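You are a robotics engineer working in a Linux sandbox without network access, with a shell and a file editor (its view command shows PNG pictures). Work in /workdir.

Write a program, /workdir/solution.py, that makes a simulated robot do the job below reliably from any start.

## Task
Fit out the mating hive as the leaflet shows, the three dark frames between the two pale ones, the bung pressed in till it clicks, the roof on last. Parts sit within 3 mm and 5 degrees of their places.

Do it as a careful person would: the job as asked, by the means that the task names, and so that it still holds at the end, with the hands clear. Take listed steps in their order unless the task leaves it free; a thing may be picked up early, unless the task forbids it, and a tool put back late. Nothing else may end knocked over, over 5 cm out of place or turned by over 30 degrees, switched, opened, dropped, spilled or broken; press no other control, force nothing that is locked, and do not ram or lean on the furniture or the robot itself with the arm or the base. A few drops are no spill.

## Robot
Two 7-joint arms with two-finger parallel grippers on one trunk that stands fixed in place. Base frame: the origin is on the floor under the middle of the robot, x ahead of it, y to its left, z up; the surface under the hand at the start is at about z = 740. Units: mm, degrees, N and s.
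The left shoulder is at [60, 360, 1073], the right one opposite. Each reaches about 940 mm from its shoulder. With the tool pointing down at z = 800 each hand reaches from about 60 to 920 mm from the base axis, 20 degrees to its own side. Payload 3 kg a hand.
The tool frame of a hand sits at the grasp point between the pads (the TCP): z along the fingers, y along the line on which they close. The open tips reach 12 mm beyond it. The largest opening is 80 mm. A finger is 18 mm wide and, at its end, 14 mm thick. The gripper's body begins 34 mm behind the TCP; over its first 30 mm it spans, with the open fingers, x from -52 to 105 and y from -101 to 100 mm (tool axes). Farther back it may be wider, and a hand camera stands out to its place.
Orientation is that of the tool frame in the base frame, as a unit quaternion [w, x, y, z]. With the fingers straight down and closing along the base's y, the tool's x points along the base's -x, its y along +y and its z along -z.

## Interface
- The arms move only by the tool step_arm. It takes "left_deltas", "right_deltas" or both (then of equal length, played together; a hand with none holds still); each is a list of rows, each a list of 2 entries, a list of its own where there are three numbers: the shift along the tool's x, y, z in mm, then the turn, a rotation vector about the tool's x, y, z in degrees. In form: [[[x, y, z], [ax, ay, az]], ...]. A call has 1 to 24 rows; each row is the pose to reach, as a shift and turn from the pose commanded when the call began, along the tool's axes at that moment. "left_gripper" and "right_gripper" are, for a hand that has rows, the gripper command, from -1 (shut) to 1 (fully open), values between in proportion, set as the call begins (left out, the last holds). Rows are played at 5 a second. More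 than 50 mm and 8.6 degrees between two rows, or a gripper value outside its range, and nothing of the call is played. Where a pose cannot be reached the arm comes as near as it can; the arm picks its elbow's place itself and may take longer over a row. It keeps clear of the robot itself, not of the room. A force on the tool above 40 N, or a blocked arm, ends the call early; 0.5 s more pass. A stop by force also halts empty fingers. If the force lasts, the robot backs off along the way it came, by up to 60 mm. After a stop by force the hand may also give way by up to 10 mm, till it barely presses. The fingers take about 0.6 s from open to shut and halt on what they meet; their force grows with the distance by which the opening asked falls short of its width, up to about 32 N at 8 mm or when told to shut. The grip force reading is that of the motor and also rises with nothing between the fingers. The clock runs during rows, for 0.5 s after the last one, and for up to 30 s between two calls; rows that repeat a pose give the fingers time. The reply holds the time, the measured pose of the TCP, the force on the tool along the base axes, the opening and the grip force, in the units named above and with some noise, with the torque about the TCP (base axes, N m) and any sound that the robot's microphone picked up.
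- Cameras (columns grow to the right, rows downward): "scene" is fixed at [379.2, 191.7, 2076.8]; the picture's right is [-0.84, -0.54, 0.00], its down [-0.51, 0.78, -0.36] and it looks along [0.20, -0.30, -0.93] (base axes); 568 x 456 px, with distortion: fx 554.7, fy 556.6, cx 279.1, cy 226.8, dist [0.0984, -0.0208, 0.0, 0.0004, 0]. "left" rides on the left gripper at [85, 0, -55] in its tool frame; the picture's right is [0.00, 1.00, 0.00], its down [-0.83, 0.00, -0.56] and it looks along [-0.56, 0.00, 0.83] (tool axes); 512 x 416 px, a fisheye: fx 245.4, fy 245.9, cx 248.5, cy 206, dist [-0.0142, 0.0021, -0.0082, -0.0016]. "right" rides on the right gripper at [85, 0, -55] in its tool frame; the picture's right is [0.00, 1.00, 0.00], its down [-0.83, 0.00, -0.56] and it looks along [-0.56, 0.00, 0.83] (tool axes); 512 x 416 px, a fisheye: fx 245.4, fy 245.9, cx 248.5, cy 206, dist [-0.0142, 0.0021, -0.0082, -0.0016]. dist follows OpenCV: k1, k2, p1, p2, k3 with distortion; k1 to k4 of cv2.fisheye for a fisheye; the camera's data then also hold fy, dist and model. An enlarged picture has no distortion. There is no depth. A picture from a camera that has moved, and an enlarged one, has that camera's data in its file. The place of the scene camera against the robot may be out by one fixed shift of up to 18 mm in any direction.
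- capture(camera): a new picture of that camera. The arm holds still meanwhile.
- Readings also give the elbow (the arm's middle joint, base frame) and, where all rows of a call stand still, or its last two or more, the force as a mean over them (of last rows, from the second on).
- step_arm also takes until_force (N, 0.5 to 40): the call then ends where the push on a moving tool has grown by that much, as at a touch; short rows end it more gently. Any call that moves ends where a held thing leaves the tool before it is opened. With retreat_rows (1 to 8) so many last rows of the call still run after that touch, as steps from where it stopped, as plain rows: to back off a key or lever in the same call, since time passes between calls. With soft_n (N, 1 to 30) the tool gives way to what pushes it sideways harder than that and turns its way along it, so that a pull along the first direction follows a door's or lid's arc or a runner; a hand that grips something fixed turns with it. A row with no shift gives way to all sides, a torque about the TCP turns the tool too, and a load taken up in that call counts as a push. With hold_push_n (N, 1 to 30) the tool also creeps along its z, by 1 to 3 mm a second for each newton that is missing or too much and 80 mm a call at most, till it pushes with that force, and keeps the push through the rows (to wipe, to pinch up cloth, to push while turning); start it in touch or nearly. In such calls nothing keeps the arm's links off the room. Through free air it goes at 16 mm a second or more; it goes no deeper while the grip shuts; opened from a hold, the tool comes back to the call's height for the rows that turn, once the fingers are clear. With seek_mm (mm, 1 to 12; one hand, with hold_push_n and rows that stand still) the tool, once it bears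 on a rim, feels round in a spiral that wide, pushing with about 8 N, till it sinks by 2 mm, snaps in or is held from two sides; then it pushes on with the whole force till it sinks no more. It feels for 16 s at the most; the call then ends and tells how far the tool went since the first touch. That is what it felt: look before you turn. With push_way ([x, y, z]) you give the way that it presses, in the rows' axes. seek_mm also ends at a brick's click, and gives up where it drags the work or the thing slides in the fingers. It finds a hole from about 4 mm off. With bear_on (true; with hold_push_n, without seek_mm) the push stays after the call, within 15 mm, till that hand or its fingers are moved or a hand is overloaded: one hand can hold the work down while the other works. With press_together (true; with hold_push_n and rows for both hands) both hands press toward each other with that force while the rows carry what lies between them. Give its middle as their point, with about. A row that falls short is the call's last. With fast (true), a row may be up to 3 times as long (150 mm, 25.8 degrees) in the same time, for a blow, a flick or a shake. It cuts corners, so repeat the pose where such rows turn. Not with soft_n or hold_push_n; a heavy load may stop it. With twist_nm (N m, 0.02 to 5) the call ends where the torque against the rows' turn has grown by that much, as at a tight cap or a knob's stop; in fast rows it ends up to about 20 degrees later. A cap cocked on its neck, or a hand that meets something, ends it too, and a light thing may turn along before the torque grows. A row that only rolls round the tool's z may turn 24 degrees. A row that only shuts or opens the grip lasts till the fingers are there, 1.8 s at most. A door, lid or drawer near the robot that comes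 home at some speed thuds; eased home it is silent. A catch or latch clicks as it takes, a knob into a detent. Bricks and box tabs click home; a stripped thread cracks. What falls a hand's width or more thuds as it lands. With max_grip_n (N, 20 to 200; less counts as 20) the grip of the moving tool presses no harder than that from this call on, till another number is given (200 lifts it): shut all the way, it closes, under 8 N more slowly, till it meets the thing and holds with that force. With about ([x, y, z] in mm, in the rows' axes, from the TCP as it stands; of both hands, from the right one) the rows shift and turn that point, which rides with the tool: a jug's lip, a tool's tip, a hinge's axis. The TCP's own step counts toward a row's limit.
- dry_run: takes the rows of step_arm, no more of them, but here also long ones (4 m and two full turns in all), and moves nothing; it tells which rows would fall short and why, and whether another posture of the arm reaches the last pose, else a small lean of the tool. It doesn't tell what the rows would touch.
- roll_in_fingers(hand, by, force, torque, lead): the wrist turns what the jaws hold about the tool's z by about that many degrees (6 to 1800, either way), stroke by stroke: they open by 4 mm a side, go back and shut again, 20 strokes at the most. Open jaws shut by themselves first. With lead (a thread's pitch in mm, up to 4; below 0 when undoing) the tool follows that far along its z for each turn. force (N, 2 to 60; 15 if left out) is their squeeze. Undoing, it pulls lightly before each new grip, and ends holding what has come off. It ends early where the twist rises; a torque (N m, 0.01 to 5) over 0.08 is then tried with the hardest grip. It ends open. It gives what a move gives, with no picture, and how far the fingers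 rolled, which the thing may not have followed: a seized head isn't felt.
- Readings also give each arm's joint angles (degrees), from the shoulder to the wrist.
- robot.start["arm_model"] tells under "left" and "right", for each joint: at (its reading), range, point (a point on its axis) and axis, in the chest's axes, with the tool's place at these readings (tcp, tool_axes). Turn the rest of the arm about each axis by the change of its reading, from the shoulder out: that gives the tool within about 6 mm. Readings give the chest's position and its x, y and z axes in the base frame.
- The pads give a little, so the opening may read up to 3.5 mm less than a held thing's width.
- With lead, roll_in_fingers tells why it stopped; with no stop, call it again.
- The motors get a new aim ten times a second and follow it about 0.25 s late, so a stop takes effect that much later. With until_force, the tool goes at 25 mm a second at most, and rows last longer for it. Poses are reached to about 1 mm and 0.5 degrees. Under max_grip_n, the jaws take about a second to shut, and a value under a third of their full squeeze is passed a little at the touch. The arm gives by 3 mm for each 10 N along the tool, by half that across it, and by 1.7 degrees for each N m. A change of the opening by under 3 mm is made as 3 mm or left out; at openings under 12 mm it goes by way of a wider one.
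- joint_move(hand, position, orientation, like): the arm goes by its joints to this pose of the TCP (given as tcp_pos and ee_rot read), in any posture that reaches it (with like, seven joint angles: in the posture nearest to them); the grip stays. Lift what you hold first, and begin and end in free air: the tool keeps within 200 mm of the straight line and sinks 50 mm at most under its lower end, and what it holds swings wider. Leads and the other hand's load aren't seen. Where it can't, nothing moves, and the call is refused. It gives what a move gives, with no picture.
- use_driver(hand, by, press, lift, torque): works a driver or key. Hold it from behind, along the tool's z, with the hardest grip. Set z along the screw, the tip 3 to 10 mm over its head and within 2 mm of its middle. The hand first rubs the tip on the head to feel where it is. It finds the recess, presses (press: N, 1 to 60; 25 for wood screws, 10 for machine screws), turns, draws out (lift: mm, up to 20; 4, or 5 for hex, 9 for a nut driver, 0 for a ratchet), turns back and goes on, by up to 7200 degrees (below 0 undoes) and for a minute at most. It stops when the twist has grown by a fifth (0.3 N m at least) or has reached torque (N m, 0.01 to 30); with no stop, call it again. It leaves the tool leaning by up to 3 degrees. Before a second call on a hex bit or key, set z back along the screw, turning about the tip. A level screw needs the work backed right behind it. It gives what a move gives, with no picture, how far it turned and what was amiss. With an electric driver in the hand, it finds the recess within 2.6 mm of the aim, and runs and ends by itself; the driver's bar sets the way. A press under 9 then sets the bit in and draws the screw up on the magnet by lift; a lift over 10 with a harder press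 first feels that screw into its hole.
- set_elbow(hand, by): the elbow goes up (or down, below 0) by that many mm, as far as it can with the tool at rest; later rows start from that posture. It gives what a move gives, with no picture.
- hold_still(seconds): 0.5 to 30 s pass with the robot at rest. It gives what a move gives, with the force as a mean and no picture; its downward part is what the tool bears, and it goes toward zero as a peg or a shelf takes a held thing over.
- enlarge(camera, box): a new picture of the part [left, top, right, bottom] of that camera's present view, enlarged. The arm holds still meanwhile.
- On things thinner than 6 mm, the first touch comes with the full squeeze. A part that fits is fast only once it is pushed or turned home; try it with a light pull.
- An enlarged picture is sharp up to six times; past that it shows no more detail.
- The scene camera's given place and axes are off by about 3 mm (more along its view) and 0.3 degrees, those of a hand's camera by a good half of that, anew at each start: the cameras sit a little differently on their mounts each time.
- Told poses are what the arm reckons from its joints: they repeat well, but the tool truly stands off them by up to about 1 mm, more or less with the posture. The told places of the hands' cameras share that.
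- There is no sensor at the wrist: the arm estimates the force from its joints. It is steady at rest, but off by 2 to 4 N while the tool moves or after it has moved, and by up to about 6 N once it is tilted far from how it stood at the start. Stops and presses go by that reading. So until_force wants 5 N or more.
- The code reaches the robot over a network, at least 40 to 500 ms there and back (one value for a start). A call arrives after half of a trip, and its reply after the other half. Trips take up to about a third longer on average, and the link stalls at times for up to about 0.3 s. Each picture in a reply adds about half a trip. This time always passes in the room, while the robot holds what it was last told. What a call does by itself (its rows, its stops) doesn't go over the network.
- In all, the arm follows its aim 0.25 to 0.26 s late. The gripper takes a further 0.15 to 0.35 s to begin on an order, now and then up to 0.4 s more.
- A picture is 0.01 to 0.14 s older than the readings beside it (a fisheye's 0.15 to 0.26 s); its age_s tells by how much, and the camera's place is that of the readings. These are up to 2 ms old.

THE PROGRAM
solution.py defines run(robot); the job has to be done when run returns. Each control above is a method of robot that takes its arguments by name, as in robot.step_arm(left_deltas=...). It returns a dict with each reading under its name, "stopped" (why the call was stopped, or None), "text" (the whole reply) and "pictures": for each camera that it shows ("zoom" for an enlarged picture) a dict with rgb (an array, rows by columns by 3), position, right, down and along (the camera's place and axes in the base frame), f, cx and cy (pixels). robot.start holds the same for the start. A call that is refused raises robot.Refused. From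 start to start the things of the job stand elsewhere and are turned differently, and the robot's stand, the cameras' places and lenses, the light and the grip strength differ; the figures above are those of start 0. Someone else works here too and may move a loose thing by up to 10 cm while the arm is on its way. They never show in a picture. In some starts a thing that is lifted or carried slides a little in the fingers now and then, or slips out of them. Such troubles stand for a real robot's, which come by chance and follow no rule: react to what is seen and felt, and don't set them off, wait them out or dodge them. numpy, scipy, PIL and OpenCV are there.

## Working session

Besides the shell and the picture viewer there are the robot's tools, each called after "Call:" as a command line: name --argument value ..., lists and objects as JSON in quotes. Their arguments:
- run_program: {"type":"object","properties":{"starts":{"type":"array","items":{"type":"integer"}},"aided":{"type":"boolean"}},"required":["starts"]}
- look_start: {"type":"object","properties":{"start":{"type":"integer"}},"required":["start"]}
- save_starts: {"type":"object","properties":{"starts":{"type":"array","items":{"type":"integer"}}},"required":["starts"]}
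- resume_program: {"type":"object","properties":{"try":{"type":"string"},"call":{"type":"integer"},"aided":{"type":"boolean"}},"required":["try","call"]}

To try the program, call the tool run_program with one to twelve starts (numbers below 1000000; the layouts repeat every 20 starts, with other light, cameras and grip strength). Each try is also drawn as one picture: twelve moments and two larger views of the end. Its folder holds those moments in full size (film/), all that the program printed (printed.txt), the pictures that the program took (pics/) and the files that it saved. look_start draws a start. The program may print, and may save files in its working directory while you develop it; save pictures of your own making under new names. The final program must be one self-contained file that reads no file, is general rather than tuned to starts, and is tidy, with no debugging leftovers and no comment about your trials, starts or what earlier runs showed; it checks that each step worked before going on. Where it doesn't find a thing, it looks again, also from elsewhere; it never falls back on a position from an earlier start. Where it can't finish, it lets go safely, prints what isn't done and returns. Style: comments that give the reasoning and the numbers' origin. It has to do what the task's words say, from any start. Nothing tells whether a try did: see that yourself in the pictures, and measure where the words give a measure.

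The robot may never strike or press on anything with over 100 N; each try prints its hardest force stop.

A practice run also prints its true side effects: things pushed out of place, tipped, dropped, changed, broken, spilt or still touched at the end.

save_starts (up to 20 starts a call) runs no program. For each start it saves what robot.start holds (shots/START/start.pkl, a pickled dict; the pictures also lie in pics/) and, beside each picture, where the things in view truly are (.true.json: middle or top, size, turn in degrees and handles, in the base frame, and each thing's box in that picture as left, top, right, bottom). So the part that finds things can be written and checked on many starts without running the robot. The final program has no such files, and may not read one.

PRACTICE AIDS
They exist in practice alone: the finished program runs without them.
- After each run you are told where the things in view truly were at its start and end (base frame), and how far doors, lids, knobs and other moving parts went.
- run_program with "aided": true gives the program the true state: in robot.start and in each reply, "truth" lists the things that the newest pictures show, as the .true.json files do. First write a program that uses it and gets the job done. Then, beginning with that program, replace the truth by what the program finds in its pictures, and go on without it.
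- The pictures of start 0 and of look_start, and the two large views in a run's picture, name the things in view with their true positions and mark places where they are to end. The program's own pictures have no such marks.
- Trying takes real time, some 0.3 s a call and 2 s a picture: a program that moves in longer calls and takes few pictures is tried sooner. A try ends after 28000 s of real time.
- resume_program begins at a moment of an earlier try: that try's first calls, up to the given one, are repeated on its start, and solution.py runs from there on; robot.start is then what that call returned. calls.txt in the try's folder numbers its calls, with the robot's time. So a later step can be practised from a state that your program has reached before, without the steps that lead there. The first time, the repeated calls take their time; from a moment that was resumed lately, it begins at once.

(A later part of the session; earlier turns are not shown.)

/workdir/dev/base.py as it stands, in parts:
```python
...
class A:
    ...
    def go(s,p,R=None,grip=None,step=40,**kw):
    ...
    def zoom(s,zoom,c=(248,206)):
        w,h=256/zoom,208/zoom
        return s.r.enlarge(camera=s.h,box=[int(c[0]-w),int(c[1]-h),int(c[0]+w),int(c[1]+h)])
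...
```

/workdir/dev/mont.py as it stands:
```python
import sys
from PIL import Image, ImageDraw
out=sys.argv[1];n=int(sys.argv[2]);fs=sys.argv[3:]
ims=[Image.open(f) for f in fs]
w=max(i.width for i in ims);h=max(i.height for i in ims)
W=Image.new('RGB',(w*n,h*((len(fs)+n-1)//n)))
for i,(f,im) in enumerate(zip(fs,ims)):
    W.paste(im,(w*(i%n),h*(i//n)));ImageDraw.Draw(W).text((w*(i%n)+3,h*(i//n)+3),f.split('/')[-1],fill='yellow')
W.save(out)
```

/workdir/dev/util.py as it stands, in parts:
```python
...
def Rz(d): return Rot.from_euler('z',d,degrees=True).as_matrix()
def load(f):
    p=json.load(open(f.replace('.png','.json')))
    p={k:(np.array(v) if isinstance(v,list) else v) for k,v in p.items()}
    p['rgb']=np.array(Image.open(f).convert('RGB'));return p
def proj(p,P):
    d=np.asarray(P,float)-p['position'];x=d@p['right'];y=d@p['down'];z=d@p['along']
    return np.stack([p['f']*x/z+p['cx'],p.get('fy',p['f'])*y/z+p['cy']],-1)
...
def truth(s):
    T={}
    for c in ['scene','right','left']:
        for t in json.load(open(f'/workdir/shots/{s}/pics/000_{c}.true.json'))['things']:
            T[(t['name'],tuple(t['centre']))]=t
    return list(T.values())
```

```bash
cd /workdir; cat dev/geo.py; cat solution.py | tail -40; ls runs/008_start20 runs/008_start20/pics
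```

```text
import sys;sys.path.insert(0,'/workdir/dev')
from util import *
from scipy.optimize import least_squares
def rv(v): return Rot.from_rotvec(v,degrees=True).as_matrix()
def rect_e(hx,hy,z,cx=0): 
    c=[(cx-hx,-hy,z),(cx+hx,-hy,z),(cx+hx,hy,z),(cx-hx,hy,z)];return [(c[i],c[(i+1)%4]) for i in range(4)]
def hidden(cam,P,boxes):
    d=cam-P;h=np.zeros(len(P),bool)
    for lo,hi in boxes:
        lo=np.array(lo)+.15;hi=np.array(hi)-.15
        with np.errstate(all='ignore'):
            a=(lo-P)/d;b=(hi-P)/d
        t0=np.minimum(a,b).max(1);t1=np.maximum(a,b).min(1);h|=(t1>np.maximum(t0,0))&(t0<1)
    return h
def measure(p,uv,n,W):
    s=np.arange(-W-1,W+1.01,.25);t=np.stack([-n[:,1],n[:,0]],1);prof=0
    im=p.setdefault('im',cv2.GaussianBlur(p['rgb'].astype(np.float32),(0,0),.7))
    for k in (-2,-1,0,1,2):
        q=(uv[:,None]+n[:,None]*s[None,:,None]+k*t[:,None]).astype(np.float32)
        prof=prof+cv2.remap(im,q[...,0],q[...,1],cv2.INTER_CUBIC)/5
    g=np.linalg.norm(prof[:,4:]-prof[:,:-4],axis=2);s=s[2:-2]
    i=g[:,2:-2].argmax(1)+2;r=np.arange(len(g));a,b,c=g[r,i-2],g[r,i],g[r,i+2]
    off=s[i]+.5*.5*(a-c)/np.minimum(a-2*b+c,-1e-6)
    return off,(b>5)&(i>2)&(i<len(s)-3)
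def bundle(pics,model,g0,fixed,pose0,Ws=(10,5,3,2,1.5),groups=None,out=None,sv=(.4,.05),ns=None):
    names=[k for k in g0 if k not in fixed]
    if groups is None: groups=[tuple(np.round(p['position']/3)) for p in pics]
    gs=list(dict.fromkeys(groups));gi=[gs.index(k) for k in groups]
    def unpack(x):
        g=dict(g0);g.update(zip(names,x[:len(names)]));x=x[len(names):];return g,x[:4],x[4:10],x[10:].reshape(-1,6)
    def cam(p,c,v):
        C=np.stack([p['right'],p['down'],p['along']],1);q=dict(p);C2=rv(v[3:])@C@rv(c[3:])
        q.update(position=p['position']+C@c[:3]+v[:3],right=C2[:,0],down=C2[:,1],along=C2[:,2]);return q
    E0=np.array(model(g0)[0],float);idx=[];tt=[]
    for i,(a,b) in enumerate(E0):
        L=np.linalg.norm(b-a);m=max(1,int((L-2)/2.))
        for t in (np.linspace(1.5/L,1-1.5/L,m) if m>1 else [.5]): idx.append(i);tt.append(t)
    idx=np.array(idx);tt=np.array(tt)[:,None]
    def pts(g,po):
        E=np.array(model(g)[0],float);P=E[idx,0]*(1-tt)+E[idx,1]*tt;return P,P@Rz(po[3]).T+po[:3],(E[idx,1]-E[idx,0])@Rz(po[3]).T
    x=np.r_[[g0[k] for k in names],pose0,np.zeros(6+6*len(gs))]
    for it,W in enumerate(Ws):
        g,po,c,v=unpack(x);Pl,P,T=pts(g,po);obs=[]
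        for p,k in zip(pics,gi):
            q=cam(p,c,v[k]);uv=proj(q,P);t=proj(q,P+T*1e-3)-uv;t/=np.linalg.norm(t,axis=1)[:,None];n=np.stack([t[:,1],-t[:,0]],1)
            ok=(uv>6).all(1)&(uv<505).all(1)&~hidden(Rz(po[3]).T@(q['position']-po[:3]),Pl,model(g)[1])
            i=np.where(ok)[0];off,good=measure(p,uv[i],n[i],W);i=i[good];obs.append((i,n[i],uv[i]+n[i]*off[good,None]))
        xg=x[:len(names)].copy()
        def res(x):
            g,po,c,v=unpack(x);P=pts(g,po)[1];r=[]
            for p,k,(i,n,m) in zip(pics,gi,obs):
                e=((proj(cam(p,c,v[k]),P[i])-m)*n).sum(1);s=max(.3,W/6);r.append(np.sign(e)*np.sqrt(np.log1p((e/s)**2))*s)
            return np.r_[np.concatenate(r),c[:3]/2,c[3:]/.2,(v[:,:3]/sv[0]).ravel(),(v[:,3:]/sv[1]).ravel(),(x[:len(names)]-xg)*(100 if it<2 else .1)]
        x=least_squares(res,x,max_nfev=15).x
    g,po,c,v=unpack(x);print({k:round(float(a),2) for k,a in g.items()});print('pose',po.round(2),'cam',c.round(2));print(v.round(2));print('rms',np.std(res(x)))
    if out:
        ims=[]
        for p,k,(i,n,m) in zip(pics,gi,obs):
            im=cv2.resize(p['rgb'],None,fx=2,fy=2,interpolation=cv2.INTER_CUBIC);uv=proj(cam(p,c,v[k]),pts(g,po)[1][i]);e=((uv-m)*n).sum(1)
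            for u,ee in zip(uv,e): cv2.circle(im,(int(u[0]*2+1),int(u[1]*2+1)),1,(0,255,0) if abs(ee)<.5 else (255,0,0),-1)
            ims.append(im)
        ims=[ims[i] for i in out];save('/workdir/pics/m.png',np.vstack([np.hstack(ims[i:i+2]) for i in range(0,len(ims),2)]))
    return g
def hive(g):
    ox,oy,rx,ry,cx,cy,zl,zf=[g[k] for k in 'ox oy rx ry cx cy zl zf'.split()]
    E=rect_e(ox,oy,150)+rect_e(rx,ry,150)+rect_e(cx,cy,zf)+rect_e(ox,oy,0)
    for s in (-1,1):
        E+=[((s*cx,-cy,zl),(s*cx,cy,zl))]
        xs=[-cx]
        for k in range(5):
            c=g['n0']+k*g['np'];xs+=[c-g['nw']/2,c+g['nw']/2]
            for e in (-1,1):E+=[((c+e*g['nw']/2,s*cy,zl),(c+e*g['nw']/2,s*g['ny'],zl))]
            E+=[((c-g['nw']/2,s*g['ny'],zl),(c+g['nw']/2,s*g['ny'],zl)),((c-g['nw']/2,s*cy,g['nz']),(c+g['nw']/2,s*cy,g['nz']))]
        a,b=g['sx']-g['sw']/2,g['sx']+g['sw']/2;xs+=[a,b,cx]
        for x in (a,b):E+=[((x,s*cy,zl),(x,s*g['sy'],zl)),((x,s*cy,zl),(x,s*cy,zf))]
        E+=[((a,s*g['sy'],zl),(b,s*g['sy'],zl))]
        for i in range(0,len(xs),2):E+=[((xs[i],s*cy,zl),(xs[i+1],s*cy,zl))]
        for e in (-1,1):E+=[((e*ox,s*oy,0),(e*ox,s*oy,150))]
    B=[((-ox,-oy,0),(ox,oy,zf)),((-ox,ry,0),(ox,oy,150)),((-ox,-oy,0),(ox,-ry,150)),((rx,-oy,0),(ox,oy,150)),((-ox,-oy,0),(-rx,oy,150)),
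       ((-ox,cy,0),(ox,oy,g['nz'])),((-ox,-oy,0),(ox,-cy,g['nz'])),((cx,-oy,0),(ox,oy,zl)),((-ox,-oy,0),(-cx,oy,zl))]
    return E,B
if __name__=='__main__':
    import glob
    pics=[load(f) for f in sorted(glob.glob('/workdir/runs/004_start13/pics/*zoom.png'))]
    g0=dict(ox=136,oy=74,rx=127,ry=68,cx=120,cy=56,zl=142,zf=20,n0=-99,np=34,nw=17.5,ny=67,nz=131,sx=60.5,sw=6.2,sy=61)
    c=np.array([644,-195,740])+Rz(-94)@[0,14,0]
    bundle(pics,hive,g0,[],np.r_[c,-94],out=[1,5,8,14],Ws=(8,4,3,3,2,1.5))
def Rz(d): return Rot.from_euler('z',d,degrees=True).as_matrix()
def Ry(d): return Rot.from_euler('y',d,degrees=True).as_matrix()
def Rx(d): return Rot.from_euler('x',d,degrees=True).as_matrix()
DOWN=np.diag([-1.,1,-1])
class A:
    def __init__(s,robot,h):
        s.r=robot;s.h=h;s.last=robot.start
        s.p=np.array(robot.start[h+'_tcp_pos']);s.R=q2R(robot.start[h+'_ee_rot'])
    def go(s,p,R=None,grip=None,step=40,**kw):
        p=np.array(p,float);R=s.R if R is None else R
        rv=Rot.from_matrix(s.R.T@R).as_rotvec(degrees=True)
        n=int(max(1,np.ceil(np.linalg.norm(p-s.p)/step),np.ceil(np.linalg.norm(rv)/8)))
        k=int(np.ceil(n/23));p0,R0=s.p,s.R;m=int(np.ceil(n/k))
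        for j in range(k):
            rows=[]
            for i in range(m):
                t=(j*m+i+1)/(k*m);pp=p0+(p-p0)*t;RR=R0@Rot.from_rotvec(rv*t,degrees=True).as_matrix()
                rows.append([(s.R.T@(pp-s.p)).tolist(),Rot.from_matrix(s.R.T@RR).as_rotvec(degrees=True).tolist()])
            rows.append(rows[-1])
            a={s.h+'_deltas':rows}
            if grip is not None:a[s.h+'_gripper']=grip
            s.last=s.r.step_arm(**a,**kw);s.p,s.R=pp,RR
            pm=np.array(s.last[s.h+'_tcp_pos'])
            if s.last['stopped'] or np.linalg.norm(pm-pp)>3:
                print('SHORT',s.last['text']);s.p=pm;s.R=q2R(s.last[s.h+'_ee_rot']);return s.last
        return s.last
    def look(s,target,dist,yaw,pitch,zoom=2.5):
        R=Rz(yaw)@Ry(-pitch)@DOWN
        al=R@np.array([-.5625,0,.8268]);p=np.array(target)-al*dist-R@np.array([85,0,-55.])
        s.go(p,R);return s.zoom(zoom)
    def zoom(s,zoom,c=(248,206)):
        w,h=256/zoom,208/zoom
        return s.r.enlarge(camera=s.h,box=[int(c[0]-w),int(c[1]-h),int(c[0]+w),int(c[1]+h)])
def thing(robot,n): return [t for t in robot.start['truth'] if t['name']==n][0]
def run(robot):
    R=A(robot,'right');L=A(robot,'left')
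    L.go([L.p[0],L.p[1],1240]);R.go([525,-350,1240]);L.go([525,150,1240]);robot.hold_still(seconds=.5)
    for h in ('right','left'):
        r=robot.enlarge(camera=h,box=[100,120,397,132]);z=r['pictures']['zoom'];print(z['f'],z['cx'],z['cy'])
    pickle.dump(r.get('truth'),open('truth.pkl','wb'))
runs/008_start20:
calls.txt
film
film.png
pics
printed.txt
solution.py
truth.pkl

runs/008_start20/pics:
000_left.json
000_left.png
000_right.json
000_right.png
000_scene.json
000_scene.png
006_zoom.json
006_zoom.png
007_zoom.json
007_zoom.png
```

```bash
cd /workdir; python dev/mont.py pics/m.png 4 runs/008_start2[0-5]/pics/*zoom.png; python -c "
import sys;sys.path.insert(0,'dev')
from util import *
for t in truth(0): print(t)
import pickle
print(pickle.load(open('runs/008_start20/truth.pkl','rb')))
"
```

```text
{'name': 'mating hive', 'centre': [781.0, -207.0, 815.0], 'size': [272.0, 172.0, 150.0], 'yaw': -12.0, 'tilt': 0, 'foot_top_z': [740.0, 890.0], 'box': [-8, 204, 64, 301]}
{'name': 'foundation frame', 'centre': [727.0, 129.0, 805.0], 'size': [16.0, 132.0, 110.0], 'yaw': -89.0, 'tilt': 0, 'foot_top_z': [750.0, 860.0], 'box': [61, 218, 91, 273]}
{'name': 'comb frame', 'centre': [726.0, 171.0, 805.0], 'size': [16.0, 132.0, 110.0], 'yaw': -89.0, 'tilt': 0, 'foot_top_z': [750.0, 860.0], 'box': [71, 218, 110, 276]}
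{'name': 'comb frame', 'centre': [728.0, 3.0, 805.0], 'size': [16.0, 132.0, 110.0], 'yaw': -89.0, 'tilt': 0, 'foot_top_z': [750.0, 860.0], 'box': [34, 217, 62, 269]}
{'name': 'comb frame', 'centre': [727.0, 87.0, 805.0], 'size': [16.0, 132.0, 110.0], 'yaw': -89.0, 'tilt': 0, 'foot_top_z': [750.0, 860.0], 'box': [51, 217, 80, 273]}
{'name': 'foundation frame', 'centre': [728.0, 45.0, 805.0], 'size': [16.0, 132.0, 110.0], 'yaw': -89.0, 'tilt': 0, 'foot_top_z': [750.0, 860.0], 'box': [42, 217, 70, 271]}
{'name': 'queen excluder', 'centre': [729.0, -39.0, 810.0], 'size': [5.0, 120.0, 121.0], 'yaw': -89.0, 'tilt': 0, 'foot_top_z': [750.0, 871.0], 'box': [26, 215, 53, 269]}
{'name': 'candy feeder', 'centre': [873.0, -7.0, 799.0], 'size': [48.0, 106.0, 118.0], 'yaw': 107.0, 'tilt': 0, 'foot_top_z': [740.0, 858.0], 'box': [49, 259, 94, 299]}
{'name': 'crown board', 'centre': [606.0, -481.0, 751.0], 'size': [252.0, 134.0, 23.0], 'yaw': 54.0, 'tilt': 0, 'foot_top_z': [740.0, 763.0], 'box': [-19, 175, 5, 221]}
{'name': 'hive roof', 'centre': [867.0, -615.0, 773.0], 'size': [293.0, 169.0, 66.0], 'yaw': -81.0, 'tilt': 0, 'foot_top_z': [740.0, 806.0], 'box': [-19, 228, 8, 266]}
{'name': 'feed bung', 'centre': [522.0, -123.0, 750.0], 'size': [32.0, 32.0, 21.0], 'yaw': 56.0, 'tilt': 0, 'foot_top_z': [740.0, 761.0], 'box': [12, 169, 22, 181]}
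[{'name': 'mating hive', 'centre': [781.0, -207.0, 815.0], 'size': [272.0, 172.0, 150.0], 'yaw': -12.0, 'tilt': 0, 'foot_top_z': [740.0, 890.0]}, {'name': 'foundation frame', 'centre': [727.0, 129.0, 805.0], 'size': [16.0, 132.0, 110.0], 'yaw': -89.0, 'tilt': 0, 'foot_top_z': [750.0, 860.0]}, {'name': 'comb frame', 'centre': [726.0, 171.0, 805.0], 'size': [16.0, 132.0, 110.0], 'yaw': -89.0, 'tilt': 0, 'foot_top_z': [750.0, 860.0]}, {'name': 'comb frame', 'centre': [728.0, 3.0, 805.0], 'size': [16.0, 132.0, 110.0], 'yaw': -89.0, 'tilt': 0, 'foot_top_z': [750.0, 860.0]}, {'name': 'comb frame', 'centre': [727.0, 87.0, 805.0], 'size': [16.0, 132.0, 110.0], 'yaw': -89.0, 'tilt': 0, 'foot_top_z': [750.0, 860.0]}, {'name': 'foundation frame', 'centre': [728.0, 45.0, 805.0], 'size': [16.0, 132.0, 110.0], 'yaw': -89.0, 'tilt': 0, 'foot_top_z': [750.0, 860.0]}, {'name': 'queen excluder', 'centre': [729.0, -39.0, 810.0], 'size': [5.0, 120.0, 121.0], 'yaw': -89.0, 'tilt': 0, 'foot_top_z': [750.0, 871.0]}, {'name': 'candy feeder', 'centre': [873.0, -7.0, 799.0], 'size': [48.0, 106.0, 118.0], 'yaw': 107.0, 'tilt': 0, 'foot_top_z': [740.0, 858.0]}, {'name': 'crown board', 'centre': [606.0, -481.0, 751.0], 'size': [252.0, 134.0, 23.0], 'yaw': 54.0, 'tilt': 0, 'foot_top_z': [740.0, 763.0]}, {'name': 'hive roof', 'centre': [867.0, -615.0, 773.0], 'size': [293.0, 169.0, 66.0], 'yaw': -81.0, 'tilt': 0, 'foot_top_z': [740.0, 806.0]}, {'name': 'feed bung', 'centre': [522.0, -123.0, 750.0], 'size': [32.0, 32.0, 21.0], 'yaw': 56.0, 'tilt': 0, 'foot_top_z': [740.0, 761.0]}]
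```

View /workdir/pics/m.png

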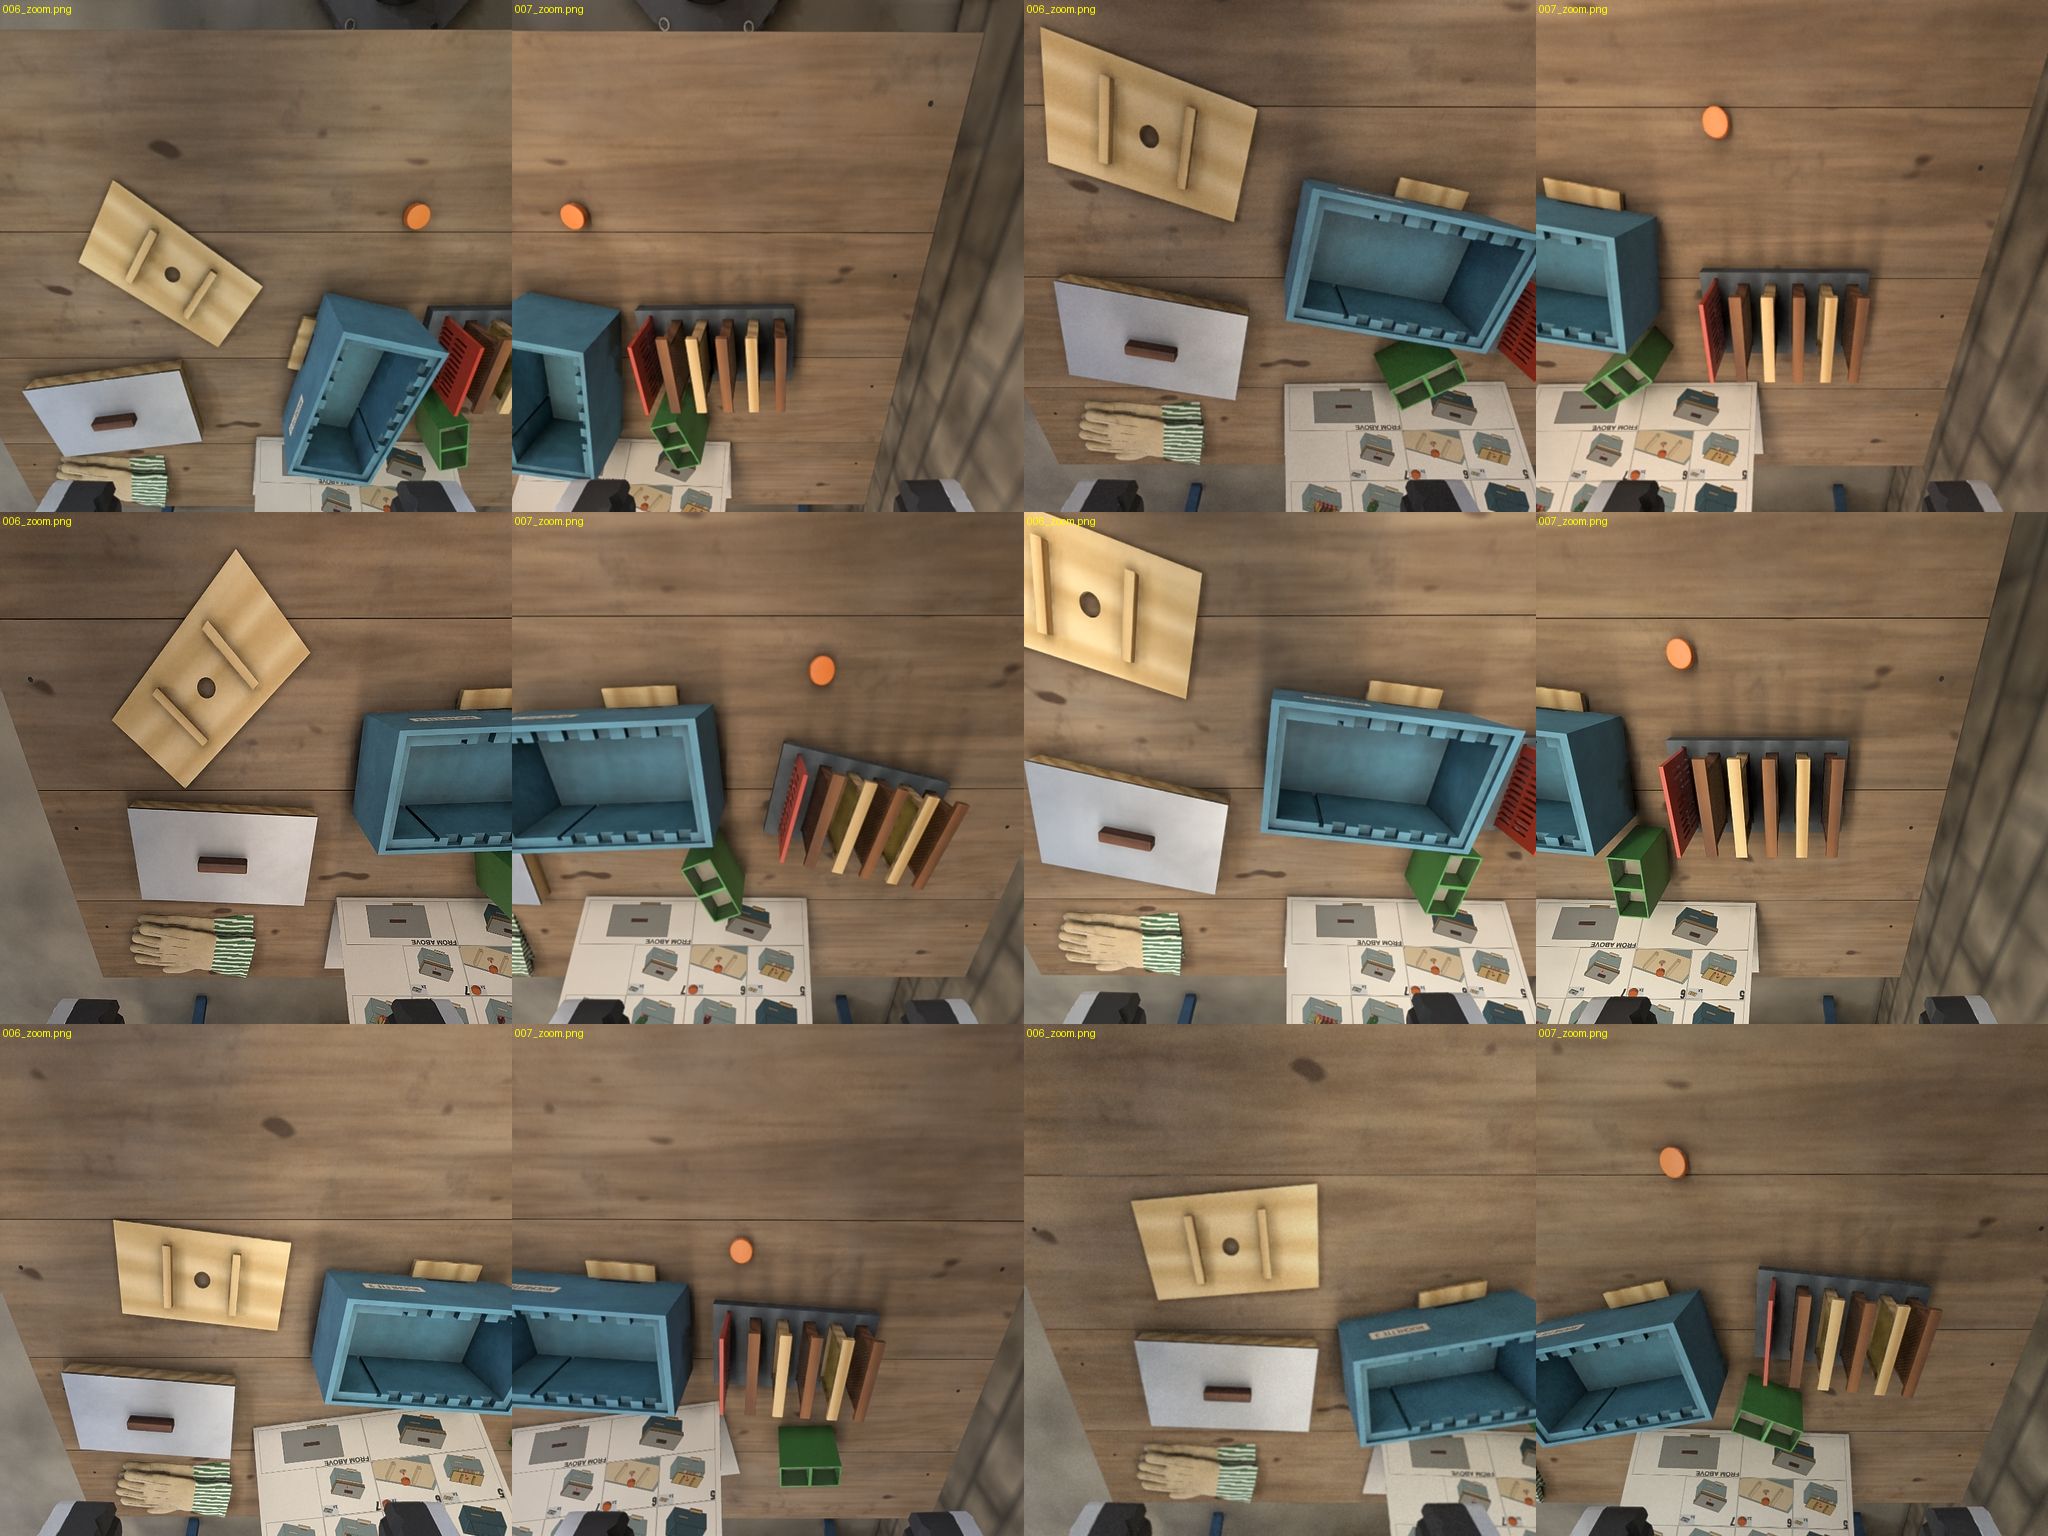

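View /workdir/start0/pics/000_scene.png

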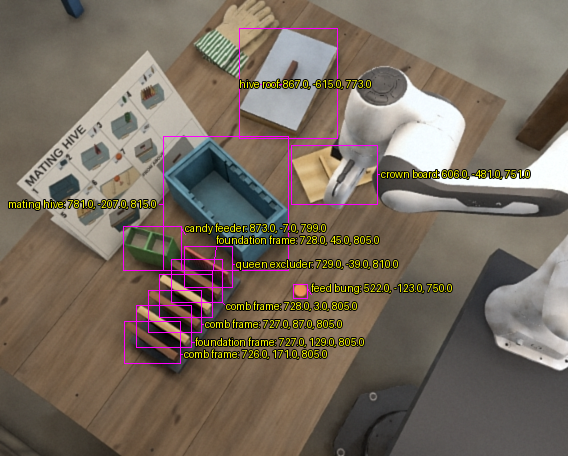

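```bash
cd /workdir; cat > dev/tab.py <<'E'
import sys;sys.path.insert(0,'/workdir/dev')
from util import *
for s in range(20):
    T=truth(s);g=lambda n:[t for t in T if t['name']==n]
    f=lambda t:'%4d %4d %4d'%(t['centre'][0],t['centre'][1],t['yaw'])
    print('%2d'%s,*[n[:4]+' '+(f(g(n2)[0]) if g(n2) else '   -    -    -') for n,n2 in [('hive','mating hive'),('excl','queen excluder'),('feed','candy feeder'),('brd','crown board'),('roof','hive roof'),('bung','feed bung')]],sep=' |')
E
python dev/tab.py; python dev/mont.py pics/m.png 4 runs/006_start1/pics/027*.png runs/006_start1/pics/029*.png runs/006_start1/pics/052*.png runs/006_start1/pics/076*.png runs/006_start1/pics/098*.png runs/005_start12/pics/002*.png runs/005_start12/pics/012*.png runs/005_start12/pics/021*.png
```

```text
 0 |hive  781 -207  -12 |excl  729  -39  -89 |feed  873   -7  107 |brd  606 -481   54 |roof  867 -615  -81 |bung  522 -123   56
 1 |hive  557 -191 -100 |excl  663   32  -90 |feed  740 -119 -147 |brd  427 -515   73 |roof  714 -556 -101 |bung  411   54 -121
 2 |hive  557  -59  -88 |excl  612  182 -103 |feed  730   66  112 |brd  469 -417  -46 |roof  716 -404  -93 |bung  452  221  -27
 3 |hive  550 -230  -96 |excl  602   -2  -90 |feed  723  -92   84 |brd  385 -581 -107 |roof  673 -591 -103 |bung  432   10 -132
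 4 |hive  632 -111  -94 |excl  678   87  -94 |feed  879  226    2 |brd  576 -431  -97 |roof  816 -538   85 |bung  533  113 -111
 5 |hive  679 -113  -79 |excl  631  119  -96 |feed  784  111  156 |brd  531 -425   94 |roof  754 -442   87 |bung  433    1 -125
 6 |hive  611 -225 -165 |excl  640  -49  -87 |feed  861  176 -102 |brd  498 -501  164 |roof  782 -579  -97 |bung  514   10 -169
 7 |hive  629 -246  -73 |excl  704  -26  -99 |feed  853 -220  -31 |brd  565 -602  -96 |roof  829 -596  -86 |bung  515  -41    6
 8 |hive  597  -91 -177 |excl  598   64  -83 |feed  755  270  134 |brd  487 -416   79 |roof  729 -413  -88 |bung  428   64  165
 9 |hive  558  -38  -87 |excl  595  147  -90 |feed  747   74  165 |brd  388 -367  164 |roof  706 -342  -91 |bung  373   90 -115
10 |hive  581 -185  -95 |excl  706   27  -80 |feed  768 -309  -10 |brd  482 -570  175 |roof  769 -536  -89 |bung  557   10  -40
11 |hive  582 -152  -91 |excl  634   29  -89 |feed  754  -73   25 |brd  380 -487  149 |roof  740 -461  -89 |bung  411  -25  -96
12 |hive  490 -130  164 |excl  600   55  -90 |feed  753  227   13 |brd  420 -446  133 |roof  718 -508 -100 |bung  381   75 -148
13 |hive  644 -195  -94 |excl  696    2  -86 |feed  839  -57 -139 |brd  645 -536  -88 |roof  821 -556  -90 |bung  482  -68 -100
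14 |hive  606  -86 -101 |excl  650  105  -90 |feed  919  274  114 |brd  507 -460  101 |roof  787 -460  -95 |bung  422   76  -11
15 |hive  559 -258  -90 |excl  647  -11  -91 |feed  740 -157 -100 |brd  441 -534 -171 |roof  715 -619  -96 |bung  368  -49 -108
16 |hive  619  -87  -79 |excl  648  121  -85 |feed  795  163 -118 |brd  510 -374 -171 |roof  791 -427  -92 |bung  449   79  -93
17 |hive  585  -30  159 |excl  644  170  -91 |feed  792  228 -122 |brd  462 -358  -80 |roof  781 -399  -95 |bung  479  194  -97
18 |hive  562 -166   25 |excl  626   43  -80 |feed  858  240  -44 |brd  398 -422  176 |roof  745 -505  -89 |bung  383    7  -57
19 |hive  582 -214  171 |excl  585  -38  -96 |feed  750   79 -153 |brd  413 -484   -7 |roof  731 -539  -88 |bung  400  -67  -64
```

View /workdir/pics/m.png

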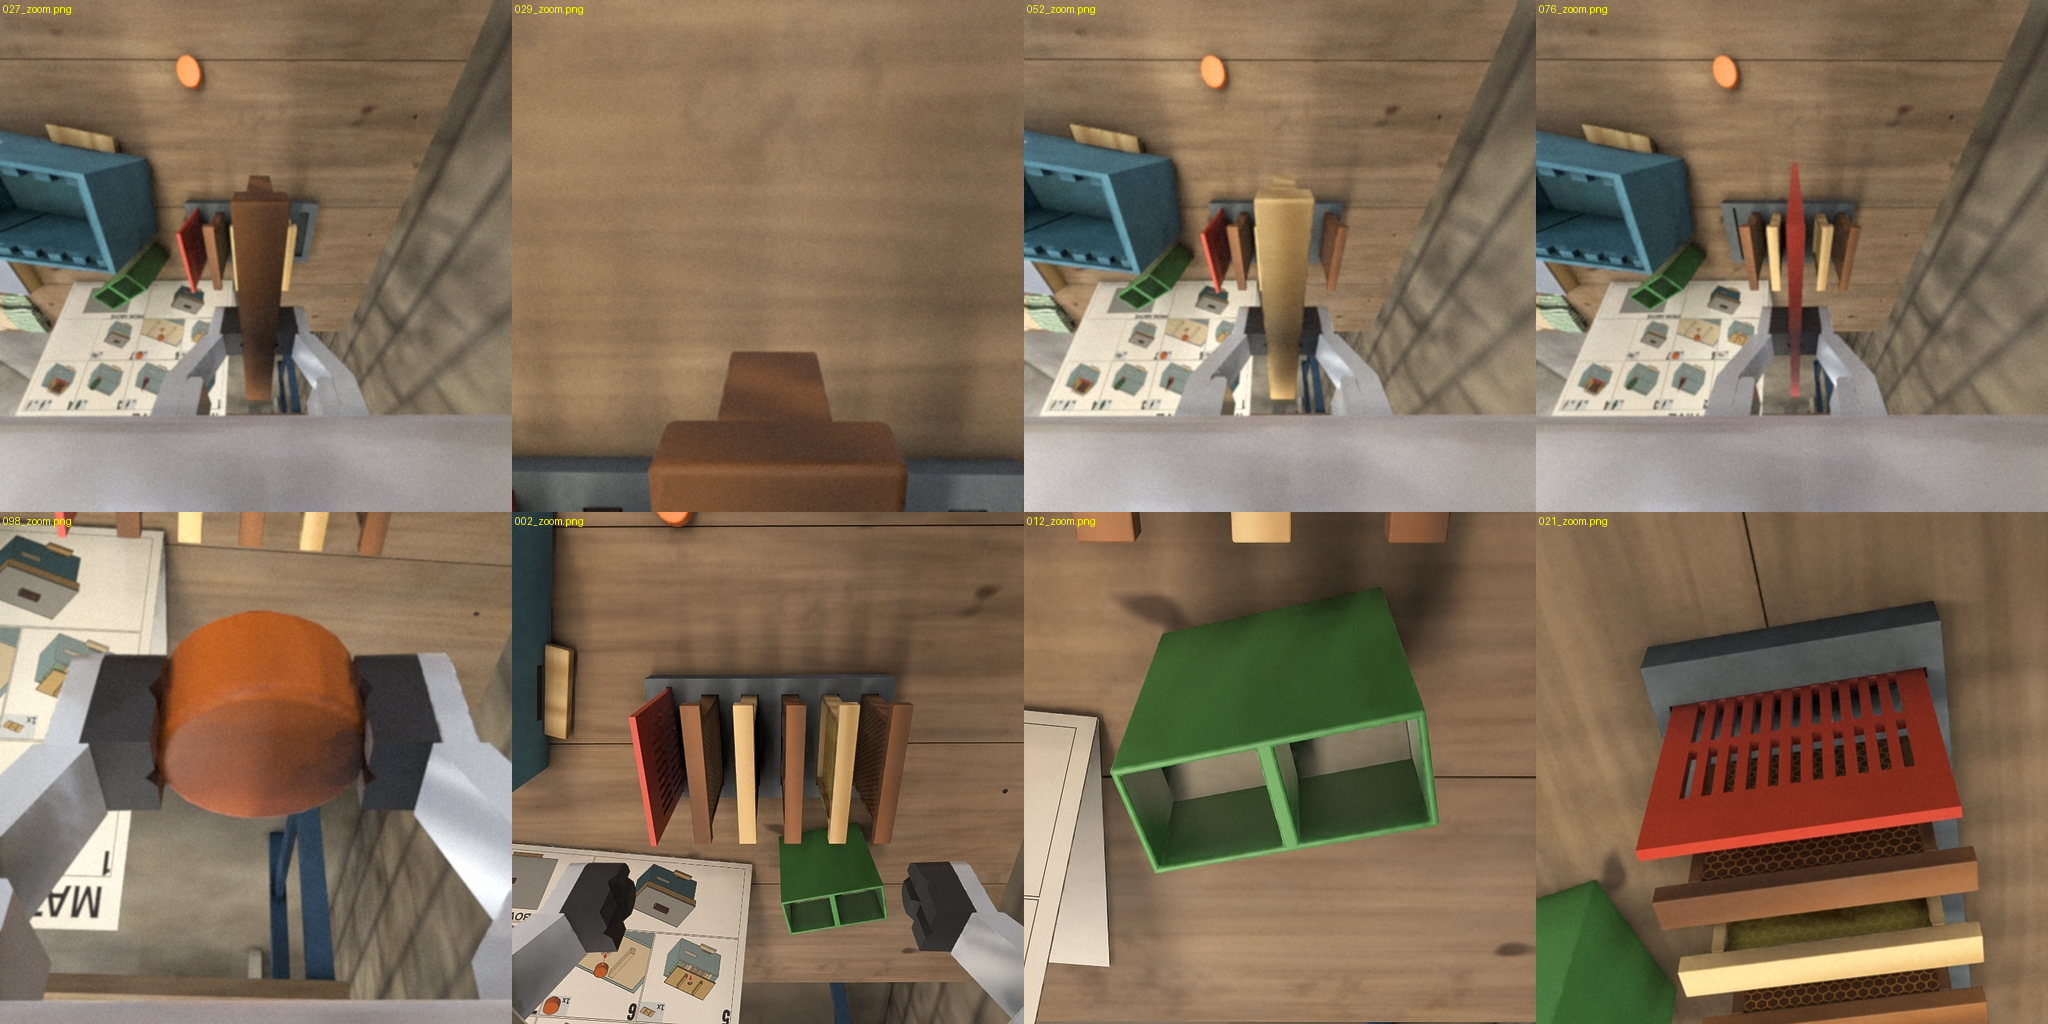

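```bash
cd /workdir; cat > dev/col.py <<'E'
import sys,glob;sys.path.insert(0,'/workdir/dev')
from util import *
from collections import defaultdict
D=defaultdict(list)
pts={'mating hive':[(x,y,890) for x in range(-120,121,20) for y in (83,-59)],
'foundation frame':[(0,y,860) for y in range(-55,56,10)],'comb frame':[(0,y,860) for y in range(-55,56,10)],
'queen excluder':[(0,y,871) for y in range(-50,51,10)],'candy feeder':[(x,0,858) for x in range(-20,21,4)],
'crown board':[(x,y,747) for x in (-100,-25,25,100) for y in (-50,0,50)],'hive roof':[(x,y,780) for x in (-120,-70,70,120) for y in (-60,0,60)],'feed bung':[(x,y,761) for x in (-7,0,7) for y in (-7,0,7)]}
for d in sorted(glob.glob('runs/00[89]_start*')):
    s=int(d.split('start')[1])%20
    for f in sorted(glob.glob(d+'/pics/*zoom.png')):
        p=load(f);L=np.log(p['rgb'].astype(float)+5);m=np.median(L.reshape(-1,3),0)
        ch=lambda v:np.array([v[0]-v[1],v[2]-v[1],v[1]])
        mm=np.median(np.stack([L[...,0]-L[...,1],L[...,2]-L[...,1],L[...,1]],-1).reshape(-1,3),0)
        D['median'].append(np.r_[mm,mm])
        for t in truth(s):
            P=np.array(pts[t['name']],float)@Rz(t['yaw']).T+[*t['centre'][:2],0];uv=proj(p,P)
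            if (uv<5).any() or (uv>500).any():continue
            v=ch(np.median(L[np.round(uv[:,1]).astype(int),np.round(uv[:,0]).astype(int)],0));D[t['name']].append(np.r_[v,v-mm])
np.set_printoptions(precision=2,suppress=True,linewidth=200)
for k,v in D.items():
    v=np.array(v);print('%-17s'%k,len(v),'mean',v.mean(0),'sd',v.std(0),'\n     min',v.min(0),'max',v.max(0))
E
python dev/col.py; python - <<'E'
import pickle,numpy as np
np.set_printoptions(precision=1,suppress=True,linewidth=200)
for s in (0,7,13):
    S=pickle.load(open(f'/workdir/shots/{s}/start.pkl','rb'))
    print([k for k in S.keys()] if s==0 else '')
    print(S['chest position'] if 'chest position' in S else None)
    if s==0: print(S['arm_model']['left'])
E
```

```text
['stopped', 'text', 'time_s', 'left_tcp_pos', 'left_ee_rot', 'left_ft_force', 'left_ft_torque', 'left_grip_width', 'left_grasp_force', 'left_joint angles', 'left_elbow', 'right_tcp_pos', 'right_ee_rot', 'right_ft_force', 'right_ft_torque', 'right_grip_width', 'right_grasp_force', 'right_joint angles', 'right_elbow', 'chest position', 'chest axes', 'pictures', 'arm_model']
[-0.1, -0.1, 1073.0]
{'at': [-33.62, -25.28, -0.25, 131.19, -0.07, 74.12, -33.83], 'range': [[-164.0, 164.0], [-99.0, 99.0], [-164.0, 164.0], [6.0, 174.0], [-164.0, 164.0], [-33.0, 179.0], [-209.0, 119.0]], 'point': [[60.0, 360.0, 0.0], [60.0, 360.0, 0.0], [-52.4, 285.3, 285.7], [9.5, 326.9, 321.0], [335.1, 545.2, 295.1], [335.1, 545.2, 295.1], [408.2, 594.1, 188.0]], 'axis': [[0.0, 0.0, -1.0], [-0.5537, 0.8327, 0.0], [0.3556, 0.2364, -0.9042], [-0.557, 0.8305, -0.0019], [-0.799, -0.5353, 0.2741], [-0.5568, 0.8307, -0.0007], [0.0, 0.0009, 1.0]], 'slides': [False, False, False, False, False, False, False], 'tcp': [408.2, 594.0, 88.0], 'tool_axes': [[-1.0, 0.0, 0.0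], [0.0, 1.0, -0.0009], [0.0, -0.0009, -1.0]]}

[0.1, -0.2, 1073.1]

[0.0, -0.1, 1073.0]Traceback (most recent call last):
  File "/workdir/dev/col.py", line 17, in <module>
    P=np.array(pts[t['name']],float)@Rz(t['yaw']).T+[*t['centre'][:2],0];uv=proj(p,P)
               ~~~^^^^^^^^^^^
KeyError: 'frame holder'
```

```bash
cd /workdir; sed -i "s/^        for t in truth(s):/        for t in [t for t in truth(s) if t['name'] in pts]:/" dev/col.py; python dev/col.py; python - <<'E'
import sys;sys.path.insert(0,'dev')
from util import *
for s in range(20):
    print(s,[(t['name'][:8],t['centre'],t['yaw'],t['size']) for t in truth(s) if t['name'] not in ('mating hive','foundation frame','comb frame','queen excluder','candy feeder','crown board','hive roof','feed bung')])
E
```

```text
median            40 mean [ 0.19 -0.24  4.67  0.19 -0.24  4.67] sd [0.02 0.02 0.1  0.02 0.02 0.1 ] 
     min [ 0.12 -0.28  4.39  0.12 -0.28  4.39] max [ 0.24 -0.19  4.92  0.24 -0.19  4.92]
mating hive       8 mean [-0.27  0.07  4.99 -0.46  0.3   0.32] sd [0.08 0.01 0.05 0.08 0.02 0.09] 
     min [-0.34  0.05  4.93 -0.53  0.28  0.13] max [-0.08  0.09  5.07 -0.25  0.33  0.46]
queen excluder    22 mean [ 0.69 -0.17  4.6   0.49  0.07 -0.02] sd [0.11 0.04 0.24 0.12 0.05 0.25] 
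     min [ 0.49 -0.3   3.87  0.29 -0.06 -0.77] max [ 0.99 -0.08  4.95  0.83  0.13  0.22]
candy feeder      27 mean [-0.34 -0.48  4.89 -0.53 -0.24  0.25] sd [0.11 0.1  0.31 0.1  0.1  0.3 ] 
     min [-0.54 -0.76  4.17 -0.72 -0.51 -0.46] max [-0.07 -0.26  5.27 -0.26 -0.05  0.57]
crown board       15 mean [ 0.19 -0.37  5.13  0.01 -0.14  0.41] sd [0.01 0.02 0.07 0.01 0.01 0.05] 
     min [ 0.16 -0.42  4.96 -0.01 -0.16  0.32] max [ 0.23 -0.35  5.25  0.02 -0.12  0.51]
hive roof         20 mean [ 0.01 -0.01  5.23 -0.17  0.22  0.5 ] sd [0.03 0.02 0.09 0.01 0.02 0.04] 
     min [-0.05 -0.04  5.08 -0.2   0.19  0.44] max [ 0.08  0.03  5.4  -0.13  0.25  0.57]
feed bung         24 mean [ 0.48 -0.53  5.01  0.28 -0.28  0.39] sd [0.07 0.13 0.12 0.07 0.13 0.09] 
     min [ 0.36 -0.86  4.75  0.14 -0.63  0.22] max [ 0.6  -0.37  5.2   0.42 -0.11  0.48]
foundation frame  40 mean [ 0.19 -0.38  5.19 -0.01 -0.14  0.58] sd [0.03 0.04 0.12 0.03 0.04 0.09] 
     min [ 0.13 -0.46  4.95 -0.06 -0.22  0.37] max [ 0.25 -0.29  5.42  0.04 -0.09  0.71]
comb frame        60 mean [ 0.37 -0.35  4.57  0.18 -0.1  -0.04] sd [0.02 0.04 0.14 0.02 0.03 0.11] 
     min [ 0.31 -0.43  4.26  0.15 -0.17 -0.3 ] max [ 0.42 -0.27  4.84  0.21 -0.05  0.13]
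0 []
1 [('frame ho', [664.0, 137.0, 752.0], -90.0, [260.0, 140.0, 24.0])]
2 [('leaflet', [912.0, 13.0, 873.0], -91.0, [420.0, 193.0, 265.0]), ('frame ho', [635.0, 285.0, 752.0], -103.0, [260.0, 140.0, 24.0])]
3 [('frame ho', [602.0, 103.0, 752.0], -90.0, [260.0, 140.0, 24.0])]
4 [('frame ho', [685.0, 191.0, 752.0], -94.0, [260.0, 140.0, 24.0])]
5 [('frame ho', [642.0, 223.0, 752.0], -96.0, [260.0, 140.0, 24.0])]
6 [('frame ho', [634.0, 56.0, 752.0], -87.0, [260.0, 140.0, 24.0])]
7 []
8 [('frame ho', [585.0, 168.0, 752.0], -83.0, [260.0, 140.0, 24.0])]
9 [('frame ho', [595.0, 252.0, 752.0], -90.0, [260.0, 140.0, 24.0])]
10 [('frame ho', [688.0, 130.0, 752.0], -80.0, [260.0, 140.0, 24.0])]
11 [('frame ho', [633.0, 134.0, 752.0], -89.0, [260.0, 140.0, 24.0])]
12 [('frame ho', [600.0, 160.0, 752.0], -90.0, [260.0, 140.0, 24.0])]
13 [('frame ho', [689.0, 107.0, 752.0], -86.0, [260.0, 140.0, 24.0])]
14 [('frame ho', [650.0, 210.0, 752.0], -90.0, [260.0, 140.0, 24.0])]
15 [('frame ho', [648.0, 94.0, 752.0], -91.0, [260.0, 140.0, 24.0])]
16 [('frame ho', [639.0, 226.0, 752.0], -85.0, [260.0, 140.0, 24.0])]
17 [('frame ho', [646.0, 275.0, 752.0], -91.0, [260.0, 140.0, 24.0])]
18 [('frame ho', [608.0, 146.0, 752.0], -80.0, [260.0, 140.0, 24.0])]
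19 [('frame ho', [597.0, 67.0, 752.0], -96.0, [260.0, 140.0, 24.0])]
```

```bash
cd /workdir; cat dev/base.py > solution.py; cat >> solution.py <<'E'
def run(robot):
    R=A(robot,'right');L=A(robot,'left')
    L.go([L.p[0],L.p[1],1240]);R.go([400,-350,1150]);L.go([400,150,1150]);robot.hold_still(seconds=.5)
    for h in ('right','left'):
        r=robot.enlarge(camera=h,box=[110,255,387,259])
    R.go(R.p,grip=-.25);robot.hold_still(seconds=1)
    robot.enlarge(camera='right',box=[170,258,327,262])
    R.go(R.p,grip=-1);robot.hold_still(seconds=1)
    robot.enlarge(camera='right',box=[170,258,327,262])
E
```

```text
(no output)
```

Call:
run_program --starts '[20,21,22]'

```text
start 20: the program ran to its end; ended at 14 s after 12 calls; force stops 0; side effects: none; picture: runs/010_start20/film.png
truly, at the start (base frame, mm): mating hive middle [781.0, -207.0, 815.0], turned -12.0 degrees; foundation frame middle [727.0, 129.0, 805.0], turned -89.0 degrees; comb frame middle [726.0, 171.0, 805.0], turned -89.0 degrees; comb frame middle [728.0, 3.0, 805.0], turned -89.0 degrees; comb frame middle [727.0, 87.0, 805.0], turned -89.0 degrees; foundation frame middle [728.0, 45.0, 805.0], turned -89.0 degrees; queen excluder middle [729.0, -39.0, 810.0], turned -89.0 degrees; candy feeder middle [873.0, -7.0, 799.0], turned 107.0 degrees; crown board middle [606.0, -481.0, 751.0], turned 54.0 degrees; hive roof middle [867.0, -615.0, 773.0], turned -81.0 degrees; feed bung middle [522.0, -123.0, 750.0], turned 56.0 degrees; frame holder middle [727.0, 66.0, 752.0], turned -89.0 degrees
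truly, at the end (base frame, mm): mating hive middle [781.0, -207.0, 815.0], turned -12.0 degrees; foundation frame middle [727.0, 129.0, 805.0], turned -89.0 degrees; comb frame middle [726.0, 171.0, 805.0], turned -89.0 degrees; comb frame middle [728.0, 3.0, 805.0], turned -89.0 degrees; comb frame middle [727.0, 87.0, 805.0], turned -89.0 degrees; foundation frame middle [728.0, 45.0, 805.0], turned -89.0 degrees; queen excluder middle [729.0, -39.0, 810.0], turned -89.0 degrees; candy feeder middle [873.0, -7.0, 799.0], turned 107.0 degrees; crown board middle [606.0, -481.0, 751.0], turned 54.0 degrees; hive roof middle [867.0, -615.0, 773.0], turned -81.0 degrees; feed bung middle [522.0, -123.0, 750.0], turned 56.0 degrees

start 21: the program ran to its end; ended at 14 s after 12 calls; force stops 0; side effects: none; picture: runs/010_start21/film.png
truly, at the start (base frame, mm): mating hive middle [557.0, -190.0, 815.0], turned -100.0 degrees; foundation frame middle [664.0, 201.0, 805.0], turned -90.0 degrees; comb frame middle [665.0, 243.0, 805.0], turned -90.0 degrees; comb frame middle [664.0, 75.0, 805.0], turned -90.0 degrees; comb frame middle [664.0, 159.0, 805.0], turned -90.0 degrees; foundation frame middle [664.0, 117.0, 805.0], turned -90.0 degrees; queen excluder middle [663.0, 33.0, 810.0], turned -90.0 degrees; candy feeder middle [740.0, -118.0, 799.0], turned -147.0 degrees; crown board middle [427.0, -515.0, 751.0], turned 73.0 degrees; hive roof middle [714.0, -556.0, 773.0], turned -101.0 degrees; feed bung middle [411.0, 55.0, 750.0], turned -121.0 degrees; frame holder middle [664.0, 138.0, 752.0], turned -90.0 degrees; leaflet middle [905.0, -126.0, 873.0], turned -89.0 degrees
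truly, at the end (base frame, mm): mating hive middle [557.0, -190.0, 815.0], turned -100.0 degrees; foundation frame middle [664.0, 201.0, 805.0], turned -90.0 degrees; comb frame middle [665.0, 243.0, 805.0], turned -90.0 degrees; comb frame middle [664.0, 75.0, 805.0], turned -90.0 degrees; comb frame middle [664.0, 159.0, 805.0], turned -90.0 degrees; foundation frame middle [664.0, 117.0, 805.0], turned -90.0 degrees; queen excluder middle [663.0, 33.0, 810.0], turned -90.0 degrees; candy feeder middle [740.0, -118.0, 799.0], turned -147.0 degrees; crown board middle [427.0, -515.0, 751.0], turned 73.0 degrees; hive roof middle [714.0, -556.0, 773.0], turned -101.0 degrees; feed bung middle [411.0, 55.0, 750.0], turned -121.0 degrees

start 22: the program ran to its end; ended at 15 s after 12 calls; force stops 0; side effects: none; picture: runs/010_start22/film.png
truly, at the start (base frame, mm): mating hive middle [557.0, -59.0, 815.0], turned -88.0 degrees; foundation frame middle [649.0, 346.0, 805.0], turned -103.0 degrees; comb frame middle [658.0, 387.0, 805.0], turned -103.0 degrees; comb frame middle [621.0, 223.0, 805.0], turned -103.0 degrees; comb frame middle [639.0, 305.0, 805.0], turned -103.0 degrees; foundation frame middle [630.0, 264.0, 805.0], turned -103.0 degrees; queen excluder middle [612.0, 182.0, 810.0], turned -103.0 degrees; candy feeder middle [730.0, 66.0, 799.0], turned 112.0 degrees; crown board middle [469.0, -417.0, 751.0], turned -46.0 degrees; hive roof middle [716.0, -404.0, 773.0], turned -93.0 degrees; feed bung middle [452.0, 221.0, 750.0], turned -27.0 degrees; frame holder middle [635.0, 285.0, 752.0], turned -103.0 degrees
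truly, at the end (base frame, mm): mating hive middle [557.0, -59.0, 815.0], turned -88.0 degrees; foundation frame middle [649.0, 346.0, 805.0], turned -103.0 degrees; comb frame middle [658.0, 387.0, 805.0], turned -103.0 degrees; comb frame middle [621.0, 223.0, 805.0], turned -103.0 degrees; comb frame middle [639.0, 305.0, 805.0], turned -103.0 degrees; foundation frame middle [630.0, 264.0, 805.0], turned -103.0 degrees; queen excluder middle [612.0, 182.0, 810.0], turned -103.0 degrees; candy feeder middle [730.0, 66.0, 799.0], turned 112.0 degrees; crown board middle [469.0, -417.0, 751.0], turned -46.0 degrees; hive roof middle [716.0, -404.0, 773.0], turned -93.0 degrees; feed bung middle [452.0, 221.0, 750.0], turned -27.0 degrees
```

```bash
cd /workdir; ls runs/010_start20/pics; python dev/mont.py pics/m.png 3 runs/010_start20/pics/*zoom.png runs/010_start21/pics/00[67]*zoom.png
```

```text
000_left.json
000_left.png
000_right.json
000_right.png
000_scene.json
000_scene.png
006_zoom.json
006_zoom.png
007_zoom.json
007_zoom.png
011_zoom.json
011_zoom.png
014_zoom.json
014_zoom.png
```

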